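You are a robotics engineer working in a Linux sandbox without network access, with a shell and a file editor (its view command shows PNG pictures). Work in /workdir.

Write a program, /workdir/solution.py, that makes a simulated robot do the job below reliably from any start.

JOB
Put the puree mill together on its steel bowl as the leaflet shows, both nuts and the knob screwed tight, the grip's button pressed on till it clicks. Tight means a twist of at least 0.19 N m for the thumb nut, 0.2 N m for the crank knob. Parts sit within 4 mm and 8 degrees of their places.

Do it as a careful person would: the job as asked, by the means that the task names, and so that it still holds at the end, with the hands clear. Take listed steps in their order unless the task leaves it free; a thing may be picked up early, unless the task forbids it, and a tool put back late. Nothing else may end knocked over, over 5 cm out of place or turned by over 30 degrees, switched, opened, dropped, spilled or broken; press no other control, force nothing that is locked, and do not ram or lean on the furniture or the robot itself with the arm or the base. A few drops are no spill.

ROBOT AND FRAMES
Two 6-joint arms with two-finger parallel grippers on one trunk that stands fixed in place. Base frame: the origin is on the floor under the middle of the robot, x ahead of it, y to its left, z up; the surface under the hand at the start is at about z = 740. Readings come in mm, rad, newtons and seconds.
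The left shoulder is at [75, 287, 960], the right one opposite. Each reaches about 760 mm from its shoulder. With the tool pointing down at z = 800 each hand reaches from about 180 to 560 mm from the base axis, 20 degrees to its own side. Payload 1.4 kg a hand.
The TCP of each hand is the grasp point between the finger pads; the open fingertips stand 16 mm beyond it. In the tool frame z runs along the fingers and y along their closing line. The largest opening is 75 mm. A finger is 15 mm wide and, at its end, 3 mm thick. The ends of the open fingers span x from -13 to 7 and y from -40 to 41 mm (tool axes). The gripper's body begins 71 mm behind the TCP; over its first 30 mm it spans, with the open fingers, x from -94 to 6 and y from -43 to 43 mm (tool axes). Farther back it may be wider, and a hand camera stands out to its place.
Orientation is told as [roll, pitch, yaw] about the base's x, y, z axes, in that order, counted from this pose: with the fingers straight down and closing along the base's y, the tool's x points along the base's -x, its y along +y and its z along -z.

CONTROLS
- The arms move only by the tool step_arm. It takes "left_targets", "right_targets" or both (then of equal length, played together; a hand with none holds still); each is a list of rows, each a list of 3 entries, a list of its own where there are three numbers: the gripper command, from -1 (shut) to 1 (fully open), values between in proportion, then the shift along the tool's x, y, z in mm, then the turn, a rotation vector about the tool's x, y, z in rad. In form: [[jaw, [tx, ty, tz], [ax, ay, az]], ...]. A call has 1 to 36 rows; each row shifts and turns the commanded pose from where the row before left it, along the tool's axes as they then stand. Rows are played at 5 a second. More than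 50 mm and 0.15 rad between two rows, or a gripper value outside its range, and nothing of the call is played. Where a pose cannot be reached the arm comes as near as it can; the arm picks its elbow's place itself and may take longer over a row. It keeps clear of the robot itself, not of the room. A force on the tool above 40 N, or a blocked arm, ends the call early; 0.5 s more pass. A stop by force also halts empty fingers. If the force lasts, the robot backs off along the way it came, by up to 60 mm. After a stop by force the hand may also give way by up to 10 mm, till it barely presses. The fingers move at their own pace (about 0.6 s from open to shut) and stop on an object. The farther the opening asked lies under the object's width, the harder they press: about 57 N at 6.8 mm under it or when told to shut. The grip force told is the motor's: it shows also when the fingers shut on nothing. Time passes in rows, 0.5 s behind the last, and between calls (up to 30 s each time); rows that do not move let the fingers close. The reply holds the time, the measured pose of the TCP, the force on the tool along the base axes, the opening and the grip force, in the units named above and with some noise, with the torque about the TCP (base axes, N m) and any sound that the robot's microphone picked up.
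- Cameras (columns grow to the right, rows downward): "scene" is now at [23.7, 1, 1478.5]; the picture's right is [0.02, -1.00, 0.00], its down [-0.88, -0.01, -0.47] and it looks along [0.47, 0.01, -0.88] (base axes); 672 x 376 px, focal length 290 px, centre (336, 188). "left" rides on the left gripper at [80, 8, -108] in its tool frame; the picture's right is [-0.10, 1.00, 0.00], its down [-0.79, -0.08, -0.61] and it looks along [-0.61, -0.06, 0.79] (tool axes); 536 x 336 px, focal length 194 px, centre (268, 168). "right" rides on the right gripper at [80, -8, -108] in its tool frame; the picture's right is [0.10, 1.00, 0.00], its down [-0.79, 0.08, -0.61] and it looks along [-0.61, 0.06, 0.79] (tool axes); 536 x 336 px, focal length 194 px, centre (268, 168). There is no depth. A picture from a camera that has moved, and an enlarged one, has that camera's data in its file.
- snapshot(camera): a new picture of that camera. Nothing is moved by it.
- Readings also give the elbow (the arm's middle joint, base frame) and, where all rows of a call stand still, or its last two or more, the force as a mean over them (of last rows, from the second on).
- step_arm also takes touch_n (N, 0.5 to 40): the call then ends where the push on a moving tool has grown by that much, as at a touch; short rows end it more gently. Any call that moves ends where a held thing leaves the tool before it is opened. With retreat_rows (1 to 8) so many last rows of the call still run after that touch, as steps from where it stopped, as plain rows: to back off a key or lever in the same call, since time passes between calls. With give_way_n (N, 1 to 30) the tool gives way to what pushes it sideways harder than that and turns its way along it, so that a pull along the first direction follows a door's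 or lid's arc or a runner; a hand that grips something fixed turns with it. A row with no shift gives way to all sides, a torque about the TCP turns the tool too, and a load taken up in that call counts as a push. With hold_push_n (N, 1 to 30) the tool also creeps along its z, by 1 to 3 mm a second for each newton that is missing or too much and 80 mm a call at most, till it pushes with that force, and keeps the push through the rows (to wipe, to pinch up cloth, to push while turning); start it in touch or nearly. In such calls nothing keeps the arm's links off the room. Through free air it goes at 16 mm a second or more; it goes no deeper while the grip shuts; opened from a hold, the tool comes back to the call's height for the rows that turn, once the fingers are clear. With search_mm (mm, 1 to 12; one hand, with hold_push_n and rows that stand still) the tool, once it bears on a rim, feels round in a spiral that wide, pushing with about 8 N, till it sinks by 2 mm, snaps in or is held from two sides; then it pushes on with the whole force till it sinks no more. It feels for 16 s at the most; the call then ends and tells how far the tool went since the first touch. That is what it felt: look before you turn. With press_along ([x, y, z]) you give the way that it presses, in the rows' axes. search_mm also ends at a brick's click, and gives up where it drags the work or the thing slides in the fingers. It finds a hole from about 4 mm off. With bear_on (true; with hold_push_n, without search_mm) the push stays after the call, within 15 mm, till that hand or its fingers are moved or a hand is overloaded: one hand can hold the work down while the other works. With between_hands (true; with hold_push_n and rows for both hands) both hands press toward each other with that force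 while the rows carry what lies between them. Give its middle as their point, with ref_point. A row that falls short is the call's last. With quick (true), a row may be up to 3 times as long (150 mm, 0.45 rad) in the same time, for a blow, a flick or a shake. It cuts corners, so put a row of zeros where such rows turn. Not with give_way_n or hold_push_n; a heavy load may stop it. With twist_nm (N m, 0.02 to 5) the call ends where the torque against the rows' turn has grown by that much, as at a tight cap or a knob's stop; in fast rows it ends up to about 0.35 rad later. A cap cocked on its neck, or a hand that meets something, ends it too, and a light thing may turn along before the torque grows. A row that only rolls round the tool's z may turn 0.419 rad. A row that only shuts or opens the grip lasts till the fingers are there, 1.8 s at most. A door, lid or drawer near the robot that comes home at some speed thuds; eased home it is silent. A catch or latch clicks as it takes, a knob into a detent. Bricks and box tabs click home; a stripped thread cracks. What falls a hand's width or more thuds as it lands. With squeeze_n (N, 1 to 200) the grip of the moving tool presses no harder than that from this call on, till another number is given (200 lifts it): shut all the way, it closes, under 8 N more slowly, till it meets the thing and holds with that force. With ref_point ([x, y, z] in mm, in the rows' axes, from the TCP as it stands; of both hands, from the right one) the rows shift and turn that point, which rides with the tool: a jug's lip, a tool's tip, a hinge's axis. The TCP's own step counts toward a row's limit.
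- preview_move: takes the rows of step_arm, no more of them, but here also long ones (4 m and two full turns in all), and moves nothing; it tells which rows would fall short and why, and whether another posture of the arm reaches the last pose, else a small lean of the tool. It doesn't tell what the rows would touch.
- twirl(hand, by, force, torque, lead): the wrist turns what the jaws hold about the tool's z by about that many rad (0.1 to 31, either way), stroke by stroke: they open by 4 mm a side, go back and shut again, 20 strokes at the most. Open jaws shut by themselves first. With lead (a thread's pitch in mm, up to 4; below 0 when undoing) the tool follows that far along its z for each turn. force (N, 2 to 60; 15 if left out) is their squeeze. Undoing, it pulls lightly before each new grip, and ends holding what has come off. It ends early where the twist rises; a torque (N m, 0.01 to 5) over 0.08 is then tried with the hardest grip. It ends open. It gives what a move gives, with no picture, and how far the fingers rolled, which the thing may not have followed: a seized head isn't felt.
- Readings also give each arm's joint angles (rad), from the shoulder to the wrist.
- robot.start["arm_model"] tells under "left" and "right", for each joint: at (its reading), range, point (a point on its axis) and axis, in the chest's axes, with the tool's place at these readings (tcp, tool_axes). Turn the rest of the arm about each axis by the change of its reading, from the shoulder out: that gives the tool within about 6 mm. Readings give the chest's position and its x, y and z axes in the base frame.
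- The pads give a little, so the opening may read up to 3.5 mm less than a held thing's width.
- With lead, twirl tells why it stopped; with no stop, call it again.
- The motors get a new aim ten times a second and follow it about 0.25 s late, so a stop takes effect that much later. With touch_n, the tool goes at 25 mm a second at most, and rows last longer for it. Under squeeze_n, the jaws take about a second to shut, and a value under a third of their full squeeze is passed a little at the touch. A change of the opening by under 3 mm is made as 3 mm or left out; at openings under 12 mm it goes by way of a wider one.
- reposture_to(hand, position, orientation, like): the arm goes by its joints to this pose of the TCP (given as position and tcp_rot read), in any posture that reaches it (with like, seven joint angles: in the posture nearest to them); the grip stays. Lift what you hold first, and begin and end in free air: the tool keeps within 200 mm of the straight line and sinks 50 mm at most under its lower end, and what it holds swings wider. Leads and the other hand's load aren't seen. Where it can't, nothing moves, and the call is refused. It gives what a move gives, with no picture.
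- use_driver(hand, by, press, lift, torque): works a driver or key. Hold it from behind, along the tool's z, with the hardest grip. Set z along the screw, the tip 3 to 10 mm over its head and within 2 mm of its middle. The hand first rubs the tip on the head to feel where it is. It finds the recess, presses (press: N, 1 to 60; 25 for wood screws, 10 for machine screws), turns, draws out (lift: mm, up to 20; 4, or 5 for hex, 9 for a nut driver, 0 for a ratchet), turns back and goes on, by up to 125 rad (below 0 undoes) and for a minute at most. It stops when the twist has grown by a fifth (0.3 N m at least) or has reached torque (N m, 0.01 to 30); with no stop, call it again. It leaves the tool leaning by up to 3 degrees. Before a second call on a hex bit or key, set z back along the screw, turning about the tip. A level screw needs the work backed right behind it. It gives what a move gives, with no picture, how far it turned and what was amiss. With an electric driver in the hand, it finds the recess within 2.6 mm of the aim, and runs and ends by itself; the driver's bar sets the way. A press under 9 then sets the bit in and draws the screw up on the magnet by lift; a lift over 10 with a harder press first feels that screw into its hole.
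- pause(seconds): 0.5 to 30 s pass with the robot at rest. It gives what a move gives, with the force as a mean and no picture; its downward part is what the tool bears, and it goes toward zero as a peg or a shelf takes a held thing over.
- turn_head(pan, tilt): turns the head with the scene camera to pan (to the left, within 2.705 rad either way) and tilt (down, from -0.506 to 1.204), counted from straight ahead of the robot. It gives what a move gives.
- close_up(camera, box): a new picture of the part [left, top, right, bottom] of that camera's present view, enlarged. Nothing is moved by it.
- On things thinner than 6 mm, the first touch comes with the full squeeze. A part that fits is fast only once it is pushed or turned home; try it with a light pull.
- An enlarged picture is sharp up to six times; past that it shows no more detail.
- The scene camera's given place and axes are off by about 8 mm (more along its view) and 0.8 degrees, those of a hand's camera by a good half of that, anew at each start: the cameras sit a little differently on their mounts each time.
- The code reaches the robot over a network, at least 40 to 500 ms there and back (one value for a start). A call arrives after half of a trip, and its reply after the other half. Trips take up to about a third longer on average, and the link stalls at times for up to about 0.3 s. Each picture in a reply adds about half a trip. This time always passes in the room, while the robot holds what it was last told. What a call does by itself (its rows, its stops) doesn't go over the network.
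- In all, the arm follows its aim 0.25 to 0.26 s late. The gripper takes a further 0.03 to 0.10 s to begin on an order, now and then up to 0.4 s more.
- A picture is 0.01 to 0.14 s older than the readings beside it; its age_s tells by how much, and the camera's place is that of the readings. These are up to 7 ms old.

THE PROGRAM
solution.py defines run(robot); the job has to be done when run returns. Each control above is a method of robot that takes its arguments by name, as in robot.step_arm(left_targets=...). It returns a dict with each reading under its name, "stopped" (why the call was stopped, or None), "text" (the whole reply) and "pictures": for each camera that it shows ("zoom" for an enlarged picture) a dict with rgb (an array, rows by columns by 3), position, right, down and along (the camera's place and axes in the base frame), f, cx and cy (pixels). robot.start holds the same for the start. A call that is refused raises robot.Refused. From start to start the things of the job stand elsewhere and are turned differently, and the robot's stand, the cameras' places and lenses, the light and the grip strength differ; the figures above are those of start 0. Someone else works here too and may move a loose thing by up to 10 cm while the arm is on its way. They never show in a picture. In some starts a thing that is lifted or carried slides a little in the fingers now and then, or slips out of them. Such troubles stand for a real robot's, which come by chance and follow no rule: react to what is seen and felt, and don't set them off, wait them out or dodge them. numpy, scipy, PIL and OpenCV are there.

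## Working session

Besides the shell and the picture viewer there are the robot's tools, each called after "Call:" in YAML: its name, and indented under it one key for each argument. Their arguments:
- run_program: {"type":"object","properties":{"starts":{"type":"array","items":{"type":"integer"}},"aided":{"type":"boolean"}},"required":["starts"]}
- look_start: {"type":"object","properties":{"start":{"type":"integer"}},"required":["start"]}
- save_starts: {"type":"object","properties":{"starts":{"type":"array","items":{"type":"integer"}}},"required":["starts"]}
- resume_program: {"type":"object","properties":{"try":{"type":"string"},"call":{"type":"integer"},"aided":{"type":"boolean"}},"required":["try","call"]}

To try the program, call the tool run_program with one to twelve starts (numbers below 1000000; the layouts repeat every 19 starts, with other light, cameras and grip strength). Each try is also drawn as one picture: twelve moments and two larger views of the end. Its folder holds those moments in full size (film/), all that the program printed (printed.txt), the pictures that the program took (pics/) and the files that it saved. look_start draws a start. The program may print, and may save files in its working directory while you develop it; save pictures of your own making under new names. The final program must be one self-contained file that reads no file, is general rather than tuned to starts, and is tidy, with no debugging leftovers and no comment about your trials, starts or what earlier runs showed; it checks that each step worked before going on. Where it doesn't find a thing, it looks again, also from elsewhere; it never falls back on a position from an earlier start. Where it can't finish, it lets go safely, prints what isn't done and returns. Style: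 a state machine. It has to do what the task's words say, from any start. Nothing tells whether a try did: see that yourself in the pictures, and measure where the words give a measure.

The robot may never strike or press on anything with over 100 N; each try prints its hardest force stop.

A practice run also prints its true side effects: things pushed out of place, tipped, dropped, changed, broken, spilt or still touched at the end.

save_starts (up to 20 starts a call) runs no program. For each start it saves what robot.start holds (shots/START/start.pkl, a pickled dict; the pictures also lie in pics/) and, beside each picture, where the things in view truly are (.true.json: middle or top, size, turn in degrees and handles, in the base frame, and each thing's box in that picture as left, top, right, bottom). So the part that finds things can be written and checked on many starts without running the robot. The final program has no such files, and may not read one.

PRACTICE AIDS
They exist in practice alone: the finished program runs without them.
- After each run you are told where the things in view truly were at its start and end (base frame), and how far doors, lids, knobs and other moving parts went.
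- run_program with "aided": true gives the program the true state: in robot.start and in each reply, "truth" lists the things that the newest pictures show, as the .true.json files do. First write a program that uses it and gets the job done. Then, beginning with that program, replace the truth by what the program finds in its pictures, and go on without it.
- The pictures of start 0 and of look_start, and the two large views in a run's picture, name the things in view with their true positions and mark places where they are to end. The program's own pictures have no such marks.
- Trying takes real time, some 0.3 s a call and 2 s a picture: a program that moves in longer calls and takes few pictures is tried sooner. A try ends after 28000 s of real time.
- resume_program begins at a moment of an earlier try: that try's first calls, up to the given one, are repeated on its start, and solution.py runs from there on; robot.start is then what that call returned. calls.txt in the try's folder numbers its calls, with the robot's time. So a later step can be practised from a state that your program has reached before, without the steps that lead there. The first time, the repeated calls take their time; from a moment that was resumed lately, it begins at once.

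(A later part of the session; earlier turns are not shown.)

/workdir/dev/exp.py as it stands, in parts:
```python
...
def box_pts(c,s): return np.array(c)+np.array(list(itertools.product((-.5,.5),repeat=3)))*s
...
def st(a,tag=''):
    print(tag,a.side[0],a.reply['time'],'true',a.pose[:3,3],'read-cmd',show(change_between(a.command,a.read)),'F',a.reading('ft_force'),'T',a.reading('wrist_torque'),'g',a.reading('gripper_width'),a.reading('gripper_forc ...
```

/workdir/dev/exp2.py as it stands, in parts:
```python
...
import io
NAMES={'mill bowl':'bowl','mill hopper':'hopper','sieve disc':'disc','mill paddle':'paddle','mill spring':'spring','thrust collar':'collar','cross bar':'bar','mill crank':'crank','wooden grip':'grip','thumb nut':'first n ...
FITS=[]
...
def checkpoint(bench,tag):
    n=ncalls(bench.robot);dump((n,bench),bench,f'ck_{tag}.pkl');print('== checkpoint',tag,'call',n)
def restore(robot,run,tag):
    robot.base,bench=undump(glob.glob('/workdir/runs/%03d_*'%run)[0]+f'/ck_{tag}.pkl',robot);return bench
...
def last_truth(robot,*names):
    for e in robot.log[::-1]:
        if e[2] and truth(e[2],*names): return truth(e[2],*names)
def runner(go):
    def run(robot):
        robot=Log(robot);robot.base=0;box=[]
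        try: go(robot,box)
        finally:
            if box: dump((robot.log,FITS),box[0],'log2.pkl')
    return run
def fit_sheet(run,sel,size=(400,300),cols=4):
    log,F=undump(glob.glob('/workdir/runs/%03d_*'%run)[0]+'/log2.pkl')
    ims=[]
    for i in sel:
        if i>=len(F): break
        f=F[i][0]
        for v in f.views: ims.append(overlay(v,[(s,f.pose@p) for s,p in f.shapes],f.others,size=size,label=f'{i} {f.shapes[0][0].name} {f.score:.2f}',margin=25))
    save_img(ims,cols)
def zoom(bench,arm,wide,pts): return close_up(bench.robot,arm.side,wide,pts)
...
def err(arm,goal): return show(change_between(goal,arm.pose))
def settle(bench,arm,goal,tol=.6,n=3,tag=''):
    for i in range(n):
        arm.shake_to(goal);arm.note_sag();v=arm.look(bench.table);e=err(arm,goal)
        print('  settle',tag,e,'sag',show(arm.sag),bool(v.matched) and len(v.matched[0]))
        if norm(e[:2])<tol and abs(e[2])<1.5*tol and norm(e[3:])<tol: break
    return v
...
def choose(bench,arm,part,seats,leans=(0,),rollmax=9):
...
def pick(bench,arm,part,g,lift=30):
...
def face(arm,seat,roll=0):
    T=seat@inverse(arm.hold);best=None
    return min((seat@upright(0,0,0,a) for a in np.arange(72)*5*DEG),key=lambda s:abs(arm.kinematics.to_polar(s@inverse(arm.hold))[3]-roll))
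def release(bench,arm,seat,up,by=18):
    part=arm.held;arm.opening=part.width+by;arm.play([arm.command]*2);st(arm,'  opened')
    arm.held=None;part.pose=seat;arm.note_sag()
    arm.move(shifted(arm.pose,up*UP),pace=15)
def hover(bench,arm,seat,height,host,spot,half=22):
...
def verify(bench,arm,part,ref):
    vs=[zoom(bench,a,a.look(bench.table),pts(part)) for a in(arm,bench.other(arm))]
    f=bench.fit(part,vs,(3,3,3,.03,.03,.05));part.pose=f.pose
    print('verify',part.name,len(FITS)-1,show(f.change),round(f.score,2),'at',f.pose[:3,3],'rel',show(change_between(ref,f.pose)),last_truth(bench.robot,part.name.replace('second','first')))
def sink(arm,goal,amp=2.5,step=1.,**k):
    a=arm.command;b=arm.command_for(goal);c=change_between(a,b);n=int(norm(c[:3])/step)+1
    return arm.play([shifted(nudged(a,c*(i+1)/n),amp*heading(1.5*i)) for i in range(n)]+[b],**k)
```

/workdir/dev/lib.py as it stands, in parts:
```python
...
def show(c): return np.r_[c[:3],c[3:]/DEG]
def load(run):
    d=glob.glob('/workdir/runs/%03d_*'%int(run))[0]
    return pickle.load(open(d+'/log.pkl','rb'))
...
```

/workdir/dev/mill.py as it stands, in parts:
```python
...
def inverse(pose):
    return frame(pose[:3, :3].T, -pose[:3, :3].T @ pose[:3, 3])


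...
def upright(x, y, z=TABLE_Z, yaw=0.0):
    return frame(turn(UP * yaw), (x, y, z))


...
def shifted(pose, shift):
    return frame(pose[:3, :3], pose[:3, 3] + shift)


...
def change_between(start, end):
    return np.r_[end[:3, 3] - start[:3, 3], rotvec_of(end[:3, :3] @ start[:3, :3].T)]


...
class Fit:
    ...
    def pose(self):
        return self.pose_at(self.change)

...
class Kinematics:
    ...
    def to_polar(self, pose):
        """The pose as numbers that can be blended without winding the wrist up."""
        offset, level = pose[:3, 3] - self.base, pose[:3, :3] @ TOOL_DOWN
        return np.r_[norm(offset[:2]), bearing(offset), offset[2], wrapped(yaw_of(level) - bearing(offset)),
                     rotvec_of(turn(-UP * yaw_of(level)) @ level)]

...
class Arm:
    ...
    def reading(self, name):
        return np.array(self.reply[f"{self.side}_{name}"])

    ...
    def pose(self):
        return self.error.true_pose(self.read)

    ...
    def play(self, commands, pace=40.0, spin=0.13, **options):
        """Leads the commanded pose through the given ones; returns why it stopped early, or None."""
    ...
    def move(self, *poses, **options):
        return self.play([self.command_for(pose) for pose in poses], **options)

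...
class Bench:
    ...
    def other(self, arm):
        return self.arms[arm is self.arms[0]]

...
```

```bash
cd /workdir; cat layouts.txt | head -60; cat lay.py; cat shots/0/pics/000_scene.true.json | head -c 5000; ls shots/0 shots/0/pics
```

```text
== start 0 [259.9, 79.3, 1014.6] [307.0, -121.7, 972.0] [0.0, 0.1, 959.9] [0.016, 1.077] 290.2 193.5 193.5
   mill bowl [409.0, 15.0, 777.0] [132.0, 132.0, 74.0] -110.0 0 [740.0, 814.0] []
   mill hopper [498.0, 348.0, 782.0] [200.0, 144.0, 84.0] -159.0 0 [740.0, 824.0] []
   sieve disc [540.0, -158.0, 757.0] [112.0, 112.0, 35.0] 81.0 0 [740.0, 775.0] []
   mill paddle [549.0, -321.0, 788.0] [106.0, 106.0, 96.0] -41.0 0 [740.0, 836.0] []
   mill spring [216.0, -21.0, 747.0] [19.0, 18.0, 15.0] 135.0 0 [740.0, 755.0] []
   thrust collar [404.0, -171.0, 743.0] [26.0, 26.0, 6.0] 120.0 0 [740.0, 746.0] []
   cross bar [261.0, 206.0, 757.0] [200.0, 26.0, 6.0] -125.0 0 [754.0, 760.0] []
   mill crank [310.0, -121.0, 767.0] [70.0, 22.0, 54.0] -83.0 0 [740.0, 794.0] []
   wooden grip [220.0, -223.0, 757.0] [24.0, 23.0, 34.0] -119.0 0 [740.0, 774.0] []
   thumb nut [387.0, 147.0, 747.0] [26.0, 26.0, 14.0] -9.0 0 [740.0, 754.0] []
   thumb nut [514.0, 171.0, 747.0] [26.0, 26.0, 14.0] -157.0 0 [740.0, 754.0] []
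   crank knob [233.0, -377.0, 747.0] [30.0, 30.0, 14.0] 168.0 0 [740.0, 754.0] []
   grip button [325.0, -198.0, 747.0] [17.0, 17.0, 14.0] -38.0 0 [740.0, 754.0] []
   bar rest [261.0, 206.0, 747.0] [110.0, 48.0, 14.0] -125.0 0 [740.0, 754.0] []
== start 1 [309.0, 125.8, 1004.8] [298.2, -151.3, 972.3] [-0.1, 0.1, 960.0] [0.021, 1.086] 235.6 193.5 193.5
   mill bowl [510.0, 14.0, 777.0] [132.0, 132.0, 74.0] 91.0 0 [740.0, 814.0] []
   mill hopper [484.0, 294.0, 782.0] [200.0, 144.0, 84.0] 96.0 0 [740.0, 824.0] []
   sieve disc [542.0, -210.0, 757.0] [112.0, 112.0, 35.0] -74.0 0 [740.0, 775.0] []
   mill paddle [451.0, -372.0, 788.0] [106.0, 106.0, 96.0] -28.0 0 [740.0, 836.0] []
   mill spring [362.0, -202.0, 747.0] [19.0, 18.0, 15.0] -149.0 0 [740.0, 755.0] []
   thrust collar [307.0, -12.0, 743.0] [26.0, 26.0, 6.0] 173.0 0 [740.0, 746.0] []
   cross bar [350.0, 163.0, 757.0] [200.0, 26.0, 6.0] -93.0 0 [754.0, 760.0] []
   mill crank [479.0, 157.0, 767.0] [70.0, 22.0, 54.0] 175.0 0 [740.0, 794.0] []
   wooden grip [340.0, -86.0, 757.0] [24.0, 23.0, 34.0] -17.0 0 [740.0, 774.0] []
   thumb nut [402.0, 40.0, 747.0] [26.0, 26.0, 14.0] 179.0 0 [740.0, 754.0] []
   thumb nut [611.0, -75.0, 747.0] [26.0, 26.0, 14.0] 29.0 0 [740.0, 754.0] []
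   crank knob [272.0, -175.0, 747.0] [30.0, 30.0, 14.0] -84.0 0 [740.0, 754.0] []
   grip button [470.0, -98.0, 747.0] [17.0, 17.0, 14.0] 159.0 0 [740.0, 754.0] []
   bar rest [350.0, 163.0, 747.0] [110.0, 48.0, 14.0] -93.0 0 [740.0, 754.0] []
== start 2 [273.4, 9.1, 973.1] [347.1, -283.5, 971.9] [-0.0, -0.2, 960.1] [-0.159, 1.063] 243.1 193.5 193.5
   mill bowl [451.0, -72.0, 777.0] [132.0, 132.0, 74.0] -70.0 0 [740.0, 814.0] []
   mill hopper [509.0, 217.0, 782.0] [200.0, 144.0, 84.0] 170.0 0 [740.0, 824.0] []
   sieve disc [534.0, -304.0, 757.0] [112.0, 112.0, 35.0] 75.0 0 [740.0, 775.0] []
   mill paddle [421.0, -471.0, 788.0] [106.0, 106.0, 96.0] 45.0 0 [740.0, 836.0] []
   mill spring [337.0, -20.0, 747.0] [19.0, 18.0, 15.0] 112.0 0 [740.0, 755.0] []
   thrust collar [357.0, 52.0, 743.0] [26.0, 26.0, 6.0] -100.0 0 [740.0, 746.0] []
   cross bar [308.0, 194.0, 757.0] [200.0, 26.0, 6.0] -110.0 0 [754.0, 760.0] []
   mill crank [306.0, -228.0, 767.0] [70.0, 22.0, 54.0] -24.0 0 [740.0, 794.0] []
   wooden grip [271.0, -338.0, 757.0] [24.0, 23.0, 34.0] 176.0 0 [740.0, 774.0] []
   thumb nut [300.0, -131.0, 747.0] [26.0, 26.0, 14.0] -29.0 0 [740.0, 754.0] []
   thumb nut [586.0, -4.0, 747.0] [26.0, 26.0, 14.0] 179.0 0 [740.0, 754.0] []
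   crank knob [397.0, -252.0, 747.0] [30.0, 30.0, 14.0] 175.0 0 [740.0, 754.0] []
   grip button [289.0, -282.0, 747.0] [17.0, 17.0, 14.0] -48.0 0 [740.0, 754.0] []
   bar rest [308.0, 194.0, 747.0] [110.0, 48.0, 14.0] -110.0 0 [740.0, 754.0] []
== start 3 [271.0, 36.1, 973.3] [284.2, -273.2, 972.5] [-0.0, -0.2, 960.2] [-0.18, 1.009] 303.1 193.5 193.5
   mill bowl [513.0, -78.0, 777.0] [132.0, 132.0, 74.0] 92.0 0 [740.0, 814.0] []
   mill hopper [600.0, 189.0, 782.0] [200.0, 144.0, 84.0] -112.0 0 [740.0, 824.0] []
   sieve disc [623.0, -251.0, 757.0] [112.0, 112.0, 35.0] -93.0 0 [740.0, 775.0] []
   mill paddle [548.0, -437.0, 788.0] [106.0, 106.0, 96.0] -21.0 0 [740.0, 836.0] []
   mill spring [407.0, -171.0, 747.0] [19.0, 18.0, 15.0] -1.0 0 [740.0, 755.0] []
   thrust collar [438.0, -390.0, 743.0] [26.0, 26.0, 6.0] -74.0 0 [740.0, 746.0] []
   cross bar [431.0, 134.0, 757.0] [200.0, 26.0, 6.0] -101.0 0 [754.0, 760.0] []
   mill crank [635.0, 15.0, 767.0] [70.0, 22.0, 54.0] -71.0 0 [740.0, 794.0] []
   wooden grip [401.0, -107.0, 757.0] [24.0, 23.0, 34.0] 163.0 0 [740.0, 774.0] []
   thumb nut [356.0, -45.0, 747.0] [26.0, 26.0, 14.0] 58.0 0 [740.0, 754.0] []
   thumb nut [353.0, 92.0, 747.0] [26.0, 26.0, 14.0] 28.0 0 [740.0, 754.0] []
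   crank knob [326.0, -187.0, 747.0] [30.0, 30.0, 14.0] 61.0 0 [740.0, 754.0] []
   grip button [627.0, -338.0, 747.0] [17.0, 17.0, 14.0] -105.0 0 [740.0, 754.0] []
   bar rest [431.0, 134.0, 747.0] [110.0, 48.0, 14.0] -101.0 0 [740.0, 754.0] []
import json,pickle,numpy as np
def things(i):
    th={}
    for c in ['scene','left','right']:
        for t in json.load(open(f'/workdir/shots/{i}/pics/000_{c}.true.json'))['things']:
            th[(t['name'],tuple(t['centre']))]=t
    return list(th.values())
if __name__=='__main__':
    import cv2
    W=np.full((4*300,5*400,3),255,np.uint8)
    allp={}
    for i in range(19):
        ox,oy=(i%5)*400,(i//5)*300
        P=lambda x,y:(int(ox+200-y/3),int(oy+280-x/3))
        cv2.putText(W,str(i),(ox+5,oy+20),0,.6,(0,0,0))
        cv2.rectangle(W,(ox,oy),(ox+400,oy+300),(0,0,0))
        for sg in(1,-1):
            cv2.circle(W,P(60,sg*300),5,(0,0,0),-1)
            cv2.ellipse(W,P(60,sg*300),(183,183),0,240 if sg==1 else 180,360 if sg==1 else 300,(200,200,200))
        T=things(i)
        print(i,len(T),[t['name'] for t in T if t['tilt']!=0])
        for t in T:
            x,y,z=t['centre'];a=np.radians(t['yaw']);l,w,_=t['size']
            allp.setdefault(t['name'],[]).append([x,y,z,*t['size'],t['yaw']])
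            col={'thumb nut':(0,160,200),'grip button':(0,0,255),'cross bar':(0,0,255),'wooden grip':(50,100,160),'mill spring':(255,0,0),'mill paddle':(0,150,0),'sieve disc':(200,0,200)}.get(t['name'],(0,0,0))
            if abs(l-w)<3: cv2.circle(W,P(x,y),int(l/6),col,-1 if t['name']=='crank knob' else 1)
            else:
                if t['name']=='mill hopper': cv2.circle(W,P(x,y),24,col); w=28
                pts=[P(x+sx*l/2*np.cos(a)-sy*w/2*np.sin(a),y+sx*l/2*np.sin(a)+sy*w/2*np.cos(a)) for sx,sy in((1,1),(1,-1),(-1,-1),(-1,1))]
                cv2.polylines(W,[np.array(pts)],True,col)
    cv2.imwrite('m.png',W)
    for k,v in allp.items(): print(k,len(v),np.min(v,0),np.max(v,0))
{"time_s": 0.0, "things": [{"name": "mill bowl", "centre": [409.0, 15.0, 777.0], "size": [132.0, 132.0, 74.0], "yaw": -110.0, "tilt": 0, "foot_top_z": [740.0, 814.0], "box": [306, 156, 357, 210]}, {"name": "mill hopper", "centre": [498.0, 348.0, 782.0], "size": [200.0, 144.0, 84.0], "yaw": -159.0, "tilt": 0, "foot_top_z": [740.0, 824.0], "box": [187, 124, 243, 180]}, {"name": "sieve disc", "centre": [540.0, -158.0, 757.0], "size": [112.0, 112.0, 35.0], "yaw": 81.0, "tilt": 0, "foot_top_z": [740.0, 775.0], "box": [379, 144, 400, 168]}, {"name": "mill paddle", "centre": [549.0, -321.0, 788.0], "size": [106.0, 106.0, 96.0], "yaw": -41.0, "tilt": 0, "foot_top_z": [740.0, 836.0], "box": [434, 130, 462, 164]}, {"name": "mill spring", "centre": [216.0, -21.0, 747.0], "size": [19.0, 18.0, 15.0], "yaw": 135.0, "tilt": 0, "foot_top_z": [740.0, 755.0], "box": [340, 251, 348, 260]}, {"name": "thrust collar", "centre": [404.0, -171.0, 743.0], "size": [26.0, 26.0, 6.0], "yaw": 120.0, "tilt": 0, "foot_top_z": [740.0, 746.0], "box": [392, 187, 402, 196]}, {"name": "cross bar", "centre": [261.0, 206.0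, 757.0], "size": [200.0, 26.0, 6.0], "yaw": -125.0, "tilt": 0, "foot_top_z": [754.0, 760.0], "box": [224, 211, 289, 263]}, {"name": "mill crank", "centre": [310.0, -121.0, 767.0], "size": [70.0, 22.0, 54.0], "yaw": -83.0, "tilt": 0, "foot_top_z": [740.0, 794.0], "box": [368, 213, 396, 228]}, {"name": "wooden grip", "centre": [220.0, -223.0, 757.0], "size": [24.0, 23.0, 34.0], "yaw": -119.0, "tilt": 0, "foot_top_z": [740.0, 774.0], "box": [419, 249, 431, 260]}, {"name": "thumb nut", "centre": [387.0, 147.0, 747.0], "size": [26.0, 26.0, 14.0], "yaw": -9.0, "tilt": 0, "foot_top_z": [740.0, 754.0], "box": [279, 189, 289, 199]}, {"name": "thumb nut", "centre": [514.0, 171.0, 747.0], "size": [26.0, 26.0, 14.0], "yaw": -157.0, "tilt": 0, "foot_top_z": [740.0, 754.0]}, {"name": "crank knob", "centre": [233.0, -377.0, 747.0], "size": [30.0, 30.0, 14.0], "yaw": 168.0, "tilt": 0, "foot_top_z": [740.0, 754.0], "box": [477, 245, 491, 258]}, {"name": "grip button", "centre": [325.0, -198.0, 747.0], "size": [17.0, 17.0, 14.0], "yaw": -38.0, "tilt": 0, "foot_top_z": [740.0, 754.0], "box": [406, 213, 413, 221]}, {"name": "bar rest", "centre": [261.0, 206.0, 747.0], "size": [110.0, 48.0, 14.0], "yaw": -125.0, "tilt": 0, "foot_top_z": [740.0, 754.0], "box": [235, 218, 279, 257]}]}shots/0:
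pics
start.pkl

shots/0/pics:
000_left.json
000_left.png
000_left.true.json
000_right.json
000_right.png
000_right.true.json
000_scene.json
000_scene.png
000_scene.true.json
```

```bash
cd /workdir; cat runs/012_start0/solution.py; cat runs/008_start0/solution.py; python3 - <<'E'
import pickle
s=pickle.load(open('/workdir/shots/0/start.pkl','rb'))
print(s['arm_model']['left'])
print(s.keys())
E
```

```text
import sys; sys.path.insert(0,'/workdir/dev')
from exp2 import *
def go(robot,box):
    b=restore(robot,8,'paddle');box.append(b);L,R=b.arms;p=b.parts
    part=p['spring'];g,_=choose(b,R,part,None,(0,-12));pick(b,R,part,g);seat=face(R,upright(350,-300));T=seat@g
    b.travel(R,shifted(T,15*UP));R.look(b.table);R.move(shifted(T,-4*UP),pace=4);st(R,'put');print(err(R,T));release(b,R,seat,30,14)
    for name,z in(('spring',37.8),('collar',52.3)):
        part=p[name];g,_=choose(b,R,part,None,(12,));pick(b,R,part,g)
        seat=face(R,p['paddle'].pose@upright(0,0,z),0)
        seat=hover(b,R,seat,96-z+18,p['paddle'],apply(p['paddle'].pose,[0,0,84]));T=seat@inverse(R.hold)
        settle(b,R,shifted(T,(90-z)*UP),.7,2);sink(R,shifted(T,-5*UP),step=2);st(R,'down');print(err(R,T));R.look(b.table);print(err(R,T))
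        release(b,R,seat,75);verify(b,R,part,seat)
        checkpoint(b,name)
    R.opening=75;b.travel(R,watch_pose(R,np.r_[355,10,890.]))
    part=p['bar'];H=p['hopper'].pose
    g,seat=choose(b,L,part,[H@upright(0,0,66,a) for a in(0,np.pi)],(0,12));pick(b,L,part,g)
    seat=hover(b,L,seat,50,p['hopper'],H[:3,3]+70*UP,100);T=seat@inverse(L.hold)
    settle(b,L,shifted(T,24*UP),.5,3);sink(L,shifted(T,-8*UP),step=1.5);st(L,'down');print(err(L,T));L.look(b.table);print(err(L,T))
    checkpoint(b,'bardown')
    release(b,L,seat,60);verify(b,L,part,seat)
    checkpoint(b,'bar')
run=runner(go)
import sys; sys.path.insert(0,'/workdir/dev')
from exp2 import *
def go(robot,box):
    b=restore(robot,7,'disc');box.append(b);L,R=b.arms;p=b.parts
    p['bowl'].pose=upright(356.3,8.3);p['hopper'].pose=upright(356.3,8.3,800,84*DEG)
    verify(b,R,p['hopper'],p['hopper'].pose)
    part=p['paddle'];S=upright(*p['disc'].pose[:2,3],740,yaw_of(p['hopper'].pose))
    g,seat=choose(b,R,part,[S@upright(0,0,66.5,a) for a in(0,np.pi)],(0,12));pick(b,R,part,g)
    seat=hover(b,R,seat,85,p['disc'],S[:3,3]+90*UP,40);T=seat@inverse(R.hold)
    settle(b,R,shifted(T,38*UP),.7,3);sink(R,shifted(T,-8*UP),step=2);st(R,'down');print(err(R,T));R.look(b.table);print(err(R,T))
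    release(b,R,seat,75);verify(b,R,part,seat)
    checkpoint(b,'paddle')
    for name,z in(('spring',37.8),('collar',52.3)):
        part=p[name];g,_=choose(b,R,part,None);pick(b,R,part,g)
        seat=face(R,p['paddle'].pose@upright(0,0,z))
        seat=hover(b,R,seat,96-z+18,p['paddle'],apply(p['paddle'].pose,[0,0,84]));T=seat@inverse(R.hold)
        settle(b,R,shifted(T,(90-z)*UP),.7,2);sink(R,shifted(T,-5*UP),step=2);st(R,'down');print(err(R,T));R.look(b.table);print(err(R,T))
        release(b,R,seat,75);verify(b,R,part,seat)
        checkpoint(b,name)
run=runner(go)
{'at': [0.73042, 0.22393, 0.0, 1.43867, 1.47585, 1.5591, 0.72658], 'range': [[-2.58309, 3.01942], [-1.53589, 2.05949], [0.0, 0.0], [0.03491, 3.05433], [-1.53589, 1.53589], [0.03491, 3.10669], [-2.05949, 2.05949]], 'point': [[60.0, 300.0, -40.9], [74.9, 286.6, 0.0], [74.9, 286.6, 0.0], [118.6, 247.5, 257.4], [304.4, 81.1, 294.7], [334.0, 54.6, 220.8], [304.4, 80.6, 185.4]], 'axis': [[0.0, 0.0, -1.0], [0.6671, 0.7449, 0.0], [0.0, 0.0, 0.0], [0.6671, 0.7449, 0.0], [0.6671, 0.7449, 0.0], [0.7449, -0.6671, 0.0031], [0.0055, 0.0108, 0.9999]], 'slides': [False, False, False, False, False, False, False], 'tcp': [259.7, 79.3, 54.6], 'tool_axes': [[-1.0, 0.0039, 0.0055], [0.0038, 0.9999, -0.0108], [-0.0055, -0.0108, -0.9999]]}
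dict_keys(['stopped', 'text', 'time', 'left_position', 'left_tcp_rot', 'left_ft_force', 'left_wrist_torque', 'left_gripper_width', 'left_gripper_force', 'left_joint angles', 'left_elbow', 'right_position', 'right_tcp_rot', 'right_ft_force', 'right_wrist_torque', 'right_gripper_width', 'right_gripper_force', 'right_joint angles', 'right_elbow', 'chest position', 'chest axes', 'head pan, tilt', 'pictures', 'arm_model'])
```

View /workdir/runs/013_start0/film.png

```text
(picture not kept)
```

```bash
cd /workdir; cat >> dev/exp2.py <<'E'
def peek(b,arm,part,seat,tag='',z=7,host='hopper'):
    o=b.other(arm);box=box_pts(seat[:3,3]+14*UP,44);pred=arm.pose
    ws=[a.look(b.table) for a in(arm,o)];vs=[zoom(b,a,w,box) for a,w in zip((arm,o),ws)]
    held=arm.held;arm.held=None;part.pose=shifted(seat,z*UP)
    f=b.fit(part,vs,(2.5,2.5,5,.04,.04,0));arm.held=held;part.pose=f.pose
    print('peek',tag,len(FITS)-1,show(change_between(seat,f.pose)),round(f.score,2),'hand',arm.pose[:3,3]-seat[:3,3],'prederr',show(change_between(pred,arm.pose)),bool(ws[0].matched),'roll',round(arm.kinematics.to_polar(arm.pose)[3],2),[t[1:4] for t in last_truth(b.robot,part.name.replace('second','first'),host) or[] if t[1][2]>800])
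    return f
def at_roll(arm,seat,roll,z):
    """tool pose with the held part on the seat's axis"""
    T=shifted(seat,z*UP)@inverse(arm.hold)
    for _ in range(3):
        T=shifted(seat,z*UP)@upright(0,0,0,roll-arm.kinematics.to_polar(T)[3])@inverse(shifted(seat,z*UP))@T
    return T
def arc(arm,seat,r0,r1,z0,z1,step=.14):
    n=int(abs(r1-r0)/step)+1
    return [at_roll(arm,seat,r,z) for r,z in zip(np.linspace(r0,r1,n+1)[1:],np.linspace(z0,z1,n+1)[1:])]
E
cat > solution.py <<'E'
import sys; sys.path.insert(0,'/workdir/dev')
from exp2 import *
def go(robot,box):
    b=restore(robot,12,'bar');box.append(b);L,R=b.arms;p=b.parts
    p['paddle'].pose=upright(*p['paddle'].pose[:3,3],54*DEG)
    part=p['bar'];H=p['hopper'].pose;part.pose=upright(262.5,206,754,-126*DEG)
    g,seat=choose(b,L,part,[H@upright(0,0,66,a) for a in(0,np.pi)],(0,12));pick(b,L,part,g)
    seat=hover(b,L,seat,50,p['hopper'],H[:3,3]+70*UP,100);T=seat@inverse(L.hold)
    settle(b,L,shifted(T,24*UP),.5,3);sink(L,shifted(T,-2*UP),step=1.);st(L,'down');print(err(L,T));L.look(b.table);print(err(L,T))
    release(b,L,seat,60);verify(b,L,part,seat)
    checkpoint(b,'bar')
    H=p['hopper'].pose
    part=p['first nut'];g,_=choose(b,L,part,None);pick(b,L,part,g)
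    seat=face(L,H@upright(86,0,72))
    seat=hover(b,L,seat,28,p['hopper'],seat[:3,3]+5*UP);W=1.8
    def look(tag):
        pred=L.pose;v=L.look(b.table);print(tag,'prederr',show(change_between(pred,L.pose)),bool(v.matched) and len(v.matched[0]),'read-cmd',show(change_between(L.command,L.read)),L.reading('joint angles'))
    L.move(*arc(L,seat,0,-W,28,22),spin=.149);look('-W')
    L.move(*arc(L,seat,-W,W,22,22),spin=.149);look('+W')
    settle(b,L,at_roll(L,seat,W,16),.5,3);checkpoint(b,'over')
    sink(L,at_roll(L,seat,W,5),step=.7);st(L,'down');peek(b,L,part,seat,'down')
    L.move(*arc(L,seat,W,-W,5,4),spin=.149);st(L,'stroke');peek(b,L,part,seat,'stroke')
    L.move(at_roll(L,seat,-W,21),pace=4);st(L,'pull');f=peek(b,L,part,seat,'pull',11)
    checkpoint(b,'pulled')
    if f.pose[2,3]-seat[2,3]>13:
        L.move(*arc(L,seat,-W,W,21,18),spin=.149);settle(b,L,at_roll(L,seat,W,15),.5,2)
        L.play([L.command]*2,hold_push_n=8,search_mm=3);st(L,'search');L.command=L.read;peek(b,L,part,seat,'search')
        checkpoint(b,'searched');return
    L.move(at_roll(L,seat,-W,10),pace=4);L.opening=38;L.play([L.command]*2);st(L,'open');peek(b,L,part,seat,'open')
    for i in range(2):
        L.move(*arc(L,seat,-W,W,10,10),spin=.149);st(L,'back');peek(b,L,part,seat,'back')
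        L.opening=0;L.play([L.command]*2);st(L,'shut')
        L.move(*arc(L,seat,W,-W,9,8),spin=.149);st(L,'stroke');peek(b,L,part,seat,'stroke')
        L.opening=38;L.play([L.command]*2)
    checkpoint(b,'three')
run=runner(go)
E
cd dev; python3 mock.py 2>&1 | tail -30
```

```text
  held [0] 5 [0. 0. 0. 0. 0. 0.] 0.7 300
  held [1] 5 [0. 0. 0. 0. 0. 0.] 0.7 300
  held [0, 1] 5 [0. 0. 0. 0. 0. 0.] 0.7 300
  host [0] 6 [0. 0. 0.] [0. 0. 0.] 0.7 300
  host [1] 6 [0. 0. 0.] [0. 0. 0.] 0.7 300
  host [0, 1] 6 [0. 0. 0.] [0. 0. 0.] 0.7 300
-W prederr [0. 0. 0. 0. 0. 0.] 1 read-cmd [ 0. -0. -0. -0.  0.  0.] [0.73 0.22 0.   1.44 1.48 1.56 0.73]
+W prederr [0. 0. 0. 0. 0. 0.] 1 read-cmd [ 0. -0. -0.  0.  0. -0.] [0.73 0.22 0.   1.44 1.48 1.56 0.73]
  settle  [ 0. -0. -0.  0. -0.  0.] sag [ 0. -0. -0.  0.  0. -0.] 1
== checkpoint over call 258
down l 88.6 true [365.21  93.7  897.08] read-cmd [ 0. -0. -0.  0.  0. -0.] F [-0.2  0.7  0.5] T [-0.01 -0.01  0.05] g 0.0 0.1 
peek down 7 [0. 0. 7. 0. 0. 0.] 0.7 hand [-0.01  0.02 25.  ] prederr [0. 0. 0. 0. 0. 0.] True roll 1.8 []
stroke l 94.5 true [365.2   93.7  896.08] read-cmd [ 0. -0. -0. -0.  0.  0.] F [-0.2  0.7  0.5] T [-0.01 -0.01  0.05] g 0.0 0.1 
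peek stroke 8 [0. 0. 7. 0. 0. 0.] 0.7 hand [-0.01  0.02 24.  ] prederr [0. 0. 0. 0. 0. 0.] True roll -1.8 []
pull l 96.2 true [365.2   93.7  913.08] read-cmd [ 0. -0. -0. -0.  0.  0.] F [-0.2  0.7  0.5] T [-0.01 -0.01  0.05] g 0.0 0.1 
peek pull 9 [ 0.  0. 11.  0.  0.  0.] 0.7 hand [-0.01  0.02 41.  ] prederr [0. 0. 0. 0. 0. 0.] True roll -1.8 []
== checkpoint pulled call 261
open l 98.6 true [365.2   93.7  902.08] read-cmd [ 0. -0. -0. -0.  0.  0.] F [-0.2  0.7  0.5] T [-0.01 -0.01  0.05] g 38.0 0.1 
peek open 10 [0. 0. 7. 0. 0. 0.] 0.7 hand [-0.01  0.02 30.  ] prederr [0. 0. 0. 0. 0. 0.] True roll -1.8 []
back l 104.5 true [365.21  93.7  902.08] read-cmd [ 0. -0. -0.  0.  0. -0.] F [-0.2  0.7  0.5] T [-0.01 -0.01  0.05] g 38.0 0.1 
peek back 11 [0. 0. 7. 0. 0. 0.] 0.7 hand [-0.01  0.02 30.  ] prederr [0. 0. 0. 0. 0. 0.] True roll 1.8 []
shut l 105.6 true [365.21  93.7  902.08] read-cmd [ 0. -0. -0.  0.  0. -0.] F [-0.2  0.7  0.5] T [-0.01 -0.01  0.05] g 0.0 0.1 
stroke l 111.5 true [365.2   93.7  900.08] read-cmd [ 0. -0. -0. -0.  0.  0.] F [-0.2  0.7  0.5] T [-0.01 -0.01  0.05] g 0.0 0.1 
peek stroke 12 [0. 0. 7. 0. 0. 0.] 0.7 hand [-0.01  0.02 28.  ] prederr [0. 0. 0. 0. 0. 0.] True roll -1.8 []
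back l 118.5 true [365.21  93.7  902.08] read-cmd [ 0. -0. -0.  0.  0. -0.] F [-0.2  0.7  0.5] T [-0.01 -0.01  0.05] g 38.0 0.1 
peek back 13 [0. 0. 7. 0. 0. 0.] 0.7 hand [-0.01  0.02 30.  ] prederr [0. 0. 0. 0. 0. 0.] True roll 1.8 []
shut l 119.6 true [365.21  93.7  902.08] read-cmd [ 0. -0. -0.  0.  0. -0.] F [-0.2  0.7  0.5] T [-0.01 -0.01  0.05] g 0.0 0.1 
stroke l 125.5 true [365.2   93.7  900.08] read-cmd [ 0. -0. -0. -0.  0.  0.] F [-0.2  0.7  0.5] T [-0.01 -0.01  0.05] g 0.0 0.1 
peek stroke 14 [0. 0. 7. 0. 0. 0.] 0.7 hand [-0.01  0.02 28.  ] prederr [0. 0. 0. 0. 0. 0.] True roll -1.8 []
== checkpoint three call 271
```

Call:
resume_program:
  try: "012_start0"
  call: 237
  aided: true

```text
start 0: the program ran to its end; ended at 608 s after 96 calls; force stops 0; side effects: none; picture: runs/014_start0/film.png
truly, at the start (base frame, mm): mill bowl middle [409.0, 15.0, 777.0], turned -110.0 degrees; mill hopper middle [498.0, 348.0, 782.0], turned -159.0 degrees; sieve disc middle [540.0, -158.0, 757.0], turned 81.0 degrees; mill paddle middle [549.0, -321.0, 788.0], turned -41.0 degrees; mill spring middle [216.0, -21.0, 747.0], turned 135.0 degrees; thrust collar middle [404.0, -171.0, 743.0], turned 120.0 degrees; cross bar middle [261.0, 206.0, 757.0], turned -125.0 degrees; mill crank middle [310.0, -121.0, 767.0], turned -83.0 degrees; wooden grip middle [220.0, -223.0, 757.0], turned -119.0 degrees; thumb nut middle [387.0, 147.0, 747.0], turned -9.0 degrees; thumb nut middle [514.0, 171.0, 747.0], turned -157.0 degrees; crank knob middle [233.0, -377.0, 747.0], turned 168.0 degrees; grip button middle [325.0, -198.0, 747.0], turned -38.0 degrees; bar rest middle [261.0, 206.0, 747.0], turned -125.0 degrees
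truly, at the end (base frame, mm): mill bowl middle [344.0, 14.0, 777.0], turned -107.0 degrees; mill hopper middle [343.0, 15.0, 842.0], turned 73.0 degrees; sieve disc middle [341.0, 17.0, 764.0], turned 107.0 degrees; mill paddle middle [338.0, 17.0, 850.0], turned 21.0 degrees; cross bar middle [336.0, 16.0, 869.0], turned 68.0 degrees; mill crank middle [310.0, -121.0, 767.0], turned -83.0 degrees; wooden grip middle [220.0, -223.0, 757.0], turned -119.0 degrees; thumb nut middle [369.0, 97.0, 883.0], turned 148.0 degrees; thumb nut middle [514.0, 171.0, 747.0], turned -157.0 degrees; crank knob middle [233.0, -377.0, 747.0], turned 168.0 degrees; bar rest middle [261.0, 206.0, 747.0], turned -125.0 degrees; leaflet middle [749.0, 81.0, 873.0], turned -92.0 degrees
42.0], 83.0, 0), ([365.0, 93.0, 885.0], -167.0, 0)]
pull l 569.0 true [365.16  94.35 902.93] read-cmd [ -6.1   -1.29 -13.35   0.22   0.97  -0.02] F [-0.6  0.  -5.5] T [ 0.19 -0.11  0.02] g 24.6 56.9
peek pull 9 [-0.43 -2.13 11.36  2.08 -1.49 -0.  ] 0.79 hand [ 0.61 -1.2  30.85] prederr [ 0.38 -1.62 -0.11 -0.07 -0.14 -0.19] True roll -1.8 [([354.0, 6.0, 845.0], 83.0, 2), ([363.0, 90.0, 890.0], -167.0, 2)]
== checkpoint pulled call 303
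open l 572.8 true [365.52  94.33 900.6 ] read-cmd [-5.78 -1.3  -4.61  0.32  0.52 -0.09] F [-1.   0.4 -0.1] T [-0.07  0.04 -0.02] g 37.8 0.1
peek open 10 [-0.87  0.37  5.44  0.21 -0.37 -0.  ] 0.78 hand [-0.21  1.28 28.89] prederr [-0.8   0.88  0.26 -0.01  0.1  -0.05] True roll -1.8 [([354.0, 7.0, 842.0], 84.0, 0), ([363.0, 93.0, 885.0], -167.0, 0)]
back l 580.0 true [364.51  90.89 902.4 ] read-cmd [-4.91 -1.84 -2.75  0.53 -0.   -0.22] F [ 1.6 -0.8  0.9] T [-0.03  0.03 -0.06] g 37.8 0.1
peek back 11 [-0.82  0.17  5.45 -0.2   0.2   0.  ] 0.82 hand [-0.33 -2.99 29.6 ] prederr [ 0.1   0.05 -0.83 -0.01  0.04  0.01] True roll 1.8 [([354.0, 7.0, 842.0], 84.0, 0), ([363.0, 93.0, 885.0], -167.0, 0)]
shut l 582.5 true [364.53  91.91 901.58] read-cmd [-5.01 -0.84 -2.75  0.48  0.15 -0.22] F [0.7 0.2 0.4] T [-0.04  0.07  0.02] g 24.6 56.5
stroke l 588.3 true [368.04  95.55 900.14] read-cmd [-3.24 -0.07 -3.    0.63 -0.18  0.81] F [-1.7  3.2 -0.6] T [-0.14 -0.01  0.03] g 24.6 56.5
peek stroke 12 [ 1.96  0.49  4.91  0.21 -0.35 -0.  ] 0.77 hand [ 3.74  2.49 29.02] prederr [ 0.64  0.88  0.85 -0.05 -0.15  0.32] True roll -1.79 [([355.0, 7.0, 842.0], 83.0, 0), ([366.0, 93.0, 884.0], -11.0, 0)]
back l 596.8 true [363.13  91.5  902.07] read-cmd [-6.3  -1.19 -3.1   0.45  0.15 -0.46] F [-5.3  4.2 -1.6] T [-0.06 -0.03 -0.06] g 37.5 0.1
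peek back 13 [ 1.59  0.02  5.07 -0.32  0.22  0.  ] 0.83 hand [-2.85 -2.48 29.51] prederr [-1.04 -0.04 -0.6   0.13 -0.06  0.12] True roll 1.8 [([355.0, 7.0, 842.0], 83.0, 0), ([366.0, 93.0, 884.0], -11.0, 0)]
shut l 599.3 true [364.25  91.71 901.95] read-cmd [-4.1  -0.99 -2.6   0.33 -0.37  0.1 ] F [-1.4  0.6 -0.1] T [-0.05 -0.06 -0.01] g 24.4 56.7
stroke l 605.1 true [368.8   97.83 898.31] read-cmd [-2.47  2.2  -4.83  1.12 -0.37  0.68] F [1.5 0.  0.7] T [-0.17 -0.12  0.06] g 24.1 57.5
peek stroke 14 [ 5.    4.74  4.93  0.53 -0.18 -0.  ] 0.75 hand [ 4.23  4.13 27.44] prederr [ 0.37  0.23  1.09 -0.07 -0.13  0.21] True roll -1.8 [([344.0, 15.0, 842.0], 73.0, 0), ([369.0, 97.0, 884.0], 148.0, 0)]
== checkpoint three call 333
```

```bash
cd /workdir; cat runs/014_start0/printed.txt; cd dev; python3 -c "
from exp2 import *
fit_sheet(14,[7,8,9,12,13,14])"
```

```text
choose bar 12.4 [219.95  -0.54 767.     1.48   0.     0.     0.  ]
pick bar fit 0 [-1.54  1.99  0.    0.    0.    0.24] 0.74
  settle grasp [-2.15 -1.02 -4.26  0.01 -0.5  -0.32] sag [-3.09 -0.62 -1.67  0.52 -0.29 -0.16] 215
  settle grasp [-0.53  0.52 -1.22  0.01  0.17 -0.01] sag [-3.33  0.53 -2.98  0.52  0.01 -0.05] 197
  closed l 463.4 true [250.14 187.02 765.87] read-cmd [-3.63  0.43 -2.88  0.56 -0.03 -0.17] F [-0.1  0.5  0.3] T [ 0.   -0.04  0.01] g 25.2 57.1
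  lifted l 468.2 true [249.4  185.61 797.48] read-cmd [-4.94 -0.47 -2.5   0.42  0.16 -0.07] F [ 0.5  0.9 -0.6] T [ 0.01  0.   -0.08] g 25.2 56.6
  held [0] 1 [ 0.36  0.05 -0.56  0.34 -1.04 -0.12] 0.69 340
  held [1] 1 [ 1.58  0.74 -0.15  0.59 -0.05 -0.22] 0.83 455
  held [0, 1] 1 [ 0.41 -0.03 -0.64  0.79 -0.21  0.04] 0.75 810
  host [0] 2 [0.19 0.02 0.  ] [ 0.02 -0.03  0.55] 0.77 439
  host [1] 2 [-0.1  -0.07  0.  ] [-0.03 -0.01  0.06] 0.64 961
  host [0, 1] 2 [ 0.08  0.14 -0.18] [-0.04 -0.05  0.16] 0.67 1428
  settle  [ 0.93  1.32  0.95 -0.23  0.25  0.05] sag [-3.99 -1.29 -2.84  0.03  0.31  0.07] 153
  settle  [ 0.35 -0.06  0.38  0.48 -0.31  0.04] sag [-4.04 -1.34 -2.6   0.58 -0.1   0.12] 149
  settle  [ 0.6  -0.6   0.01 -0.13 -0.1  -0.21] sag [-3.81 -1.9  -2.6   0.47 -0.03 -0.12] 143
down l 503.8 true [358.87  32.6  878.79] read-cmd [-3.67 -0.96 -0.11  0.44 -0.2  -0.33] F [-1.2  0.9 -0.7] T [0.04 0.   0.  ] g 25.2 57.3
[ 0.14  0.95  0.45 -0.03 -0.18 -0.21]
[-0.53  1.1   0.66 -0.01 -0.11 -0.3 ]
  opened l 505.4 true [357.79  32.52 879.1 ] read-cmd [-4.07 -1.16 -0.01  0.36 -0.3   0.07] F [-0.3  0.9 -0.3] T [ 0.   -0.01 -0.03] g 44.2 0.0
verify bar 3 [ 1.19  0.76 -0.27  0.29  0.02 -0.07] 0.71 at [355.87   9.46 865.7 ] rel [-0.63  1.26 -0.27  0.01  0.29 -0.07] [('cross bar', [355.0, 8.0, 869.0], 84.0, 0, [866.0, 872.0])]
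== checkpoint bar call 267
choose first nut 10.4 [361.39  -0.43 760.     0.8    0.     0.     0.  ]
pick first nut fit 4 [-0.01  0.02 -0.   -0.    0.    0.  ] 0.73
  settle grasp [ 0.56  2.61 -2.82 -0.1   0.34  0.05] sag [-4.38 -0.19 -2.68  0.37  0.03 -0.15] 373
  settle grasp [-1.43 -0.61 -1.03 -0.01  0.13 -0.01] sag [-5.66 -0.44 -3.32  0.45  0.26 -0.11] 354
  closed l 525.3 true [386.53 147.49 759.77] read-cmd [-5.66 -0.64 -2.52  0.41  0.37 -0.11] F [-1.   0.7 -0.3] T [-0.01 -0.04  0.01] g 24.6 57.2
  lifted l 530.1 true [388.2  148.43 789.97] read-cmd [-5.42 -0.31 -3.38  0.25  0.22  0.1 ] F [0.  0.1 0. ] T [-0.04  0.02 -0.01] g 24.6 57.0
  held [0] 5 [-1.7   0.07 -0.57  0.11  0.05  0.  ] 0.72 183
  held [1] 5 [-1.67  0.26 -0.17 -0.09 -0.43  0.  ] 0.76 92
  held [0, 1] 5 [-1.8   0.05 -0.39 -0.01 -0.11  0.01] 0.7 275
  host [0] 6 [0.18 0.15 0.  ] [0.02 0.06 0.38] 0.35 202
  host [1] 6 [-0.55  0.11 -0.  ] [-0.    0.    0.05] 0.61 227
  host [0, 1] 6 [-0.41  0.13  0.05] [ 0.11  0.04 -0.14] 0.55 417
-W prederr [ 0.2  -1.06  1.91 -0.23  0.01  0.12] 176 read-cmd [-4.06 -0.05 -4.07  0.44  0.32  0.32] [ 0.73  0.38  0.    1.61  1.15  1.59 -1.72]
+W prederr [-0.46 -0.21 -1.72  0.09  0.01  0.11] 204 read-cmd [-5.49 -1.05 -4.97  0.58  0.35 -0.11] [0.51 0.38 0.   1.65 1.12 1.6  1.64]
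  settle  [-0.33  0.31  0.58  0.37 -0.19  0.16] sag [-5.07 -0.45 -3.57  0.39  0.04  0.1 ] 204
== checkpoint over call 288
down l 558.8 true [364.88  93.3  899.61] read-cmd [-4.53  0.59 -0.53  0.52 -0.25  0.08] F [ 2.2 -1.6  0.2] T [ 0.01 -0.03  0.  ] g 24.6 56.9
peek down 7 [ 0.32  0.21  8.54 -0.36 -0.55  0.  ] 0.7 hand [-0.28 -1.28 27.91] prederr [-0.22 -0.65  0.27 -0.1   0.14 -0.1 ] True roll 1.8 [([355.0, 7.0, 842.0], 84.0, 0), ([364.0, 93.0, 888.0], 38.0, 0)]
stroke l 566.0 true [367.51  95.57 896.09] read-cmd [-3.78 -0.05 -3.07  0.51  0.03  0.3 ] F [ 2.9 -1.9  0.2] T [-0.18 -0.2   0.1 ] g 24.6 57.1
peek stroke 8 [ 1.39  0.31  5.49  0.24 -0.37 -0.  ] 0.74 hand [ 2.38  1.47 24.98] prederr [-0.19 -0.18  0.86 -0.07 -0.06  0.14] True roll -1.8 [([355.0, 7.0, 842.0], 83.0, 0), ([365.0, 93.0, 885.0], -167.0, 0)]
pull l 569.0 true [365.16  94.35 902.93] read-cmd [ -6.1   -1.29 -13.35   0.22   0.97  -0.02] F [-0.6  0.  -5.5] T [ 0.19 -0.11  0.02] g 24.6 56.9
peek pull 9 [-0.43 -2.13 11.36  2.08 -1.49 -0.  ] 0.79 hand [ 0.61 -1.2  30.85] prederr [ 0.38 -1.62 -0.11 -0.07 -0.14 -0.19] True roll -1.8 [([354.0, 6.0, 845.0], 83.0, 2), ([363.0, 90.0, 890.0], -167.0, 2)]
== checkpoint pulled call 303
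open l 572.8 true [365.52  94.33 900.6 ] read-cmd [-5.78 -1.3  -4.61  0.32  0.52 -0.09] F [-1.   0.4 -0.1] T [-0.07  0.04 -0.02] g 37.8 0.1
peek open 10 [-0.87  0.37  5.44  0.21 -0.37 -0.  ] 0.78 hand [-0.21  1.28 28.89] prederr [-0.8   0.88  0.26 -0.01  0.1  -0.05] True roll -1.8 [([354.0, 7.0, 842.0], 84.0, 0), ([363.0, 93.0, 885.0], -167.0, 0)]
back l 580.0 true [364.51  90.89 902.4 ] read-cmd [-4.91 -1.84 -2.75  0.53 -0.   -0.22] F [ 1.6 -0.8  0.9] T [-0.03  0.03 -0.06] g 37.8 0.1
peek back 11 [-0.82  0.17  5.45 -0.2   0.2   0.  ] 0.82 hand [-0.33 -2.99 29.6 ] prederr [ 0.1   0.05 -0.83 -0.01  0.04  0.01] True roll 1.8 [([354.0, 7.0, 842.0], 84.0, 0), ([363.0, 93.0, 885.0], -167.0, 0)]
shut l 582.5 true [364.53  91.91 901.58] read-cmd [-5.01 -0.84 -2.75  0.48  0.15 -0.22] F [0.7 0.2 0.4] T [-0.04  0.07  0.02] g 24.6 56.5
stroke l 588.3 true [368.04  95.55 900.14] read-cmd [-3.24 -0.07 -3.    0.63 -0.18  0.81] F [-1.7  3.2 -0.6] T [-0.14 -0.01  0.03] g 24.6 56.5
peek stroke 12 [ 1.96  0.49  4.91  0.21 -0.35 -0.  ] 0.77 hand [ 3.74  2.49 29.02] prederr [ 0.64  0.88  0.85 -0.05 -0.15  0.32] True roll -1.79 [([355.0, 7.0, 842.0], 83.0, 0), ([366.0, 93.0, 884.0], -11.0, 0)]
back l 596.8 true [363.13  91.5  902.07] read-cmd [-6.3  -1.19 -3.1   0.45  0.15 -0.46] F [-5.3  4.2 -1.6] T [-0.06 -0.03 -0.06] g 37.5 0.1
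peek back 13 [ 1.59  0.02  5.07 -0.32  0.22  0.  ] 0.83 hand [-2.85 -2.48 29.51] prederr [-1.04 -0.04 -0.6   0.13 -0.06  0.12] True roll 1.8 [([355.0, 7.0, 842.0], 83.0, 0), ([366.0, 93.0, 884.0], -11.0, 0)]
shut l 599.3 true [364.25  91.71 901.95] read-cmd [-4.1  -0.99 -2.6   0.33 -0.37  0.1 ] F [-1.4  0.6 -0.1] T [-0.05 -0.06 -0.01] g 24.4 56.7
stroke l 605.1 true [368.8   97.83 898.31] read-cmd [-2.47  2.2  -4.83  1.12 -0.37  0.68] F [1.5 0.  0.7] T [-0.17 -0.12  0.06] g 24.1 57.5
peek stroke 14 [ 5.    4.74  4.93  0.53 -0.18 -0.  ] 0.75 hand [ 4.23  4.13 27.44] prederr [ 0.37  0.23  1.09 -0.07 -0.13  0.21] True roll -1.8 [([344.0, 15.0, 842.0], 73.0, 0), ([369.0, 97.0, 884.0], 148.0, 0)]
== checkpoint three call 333
```

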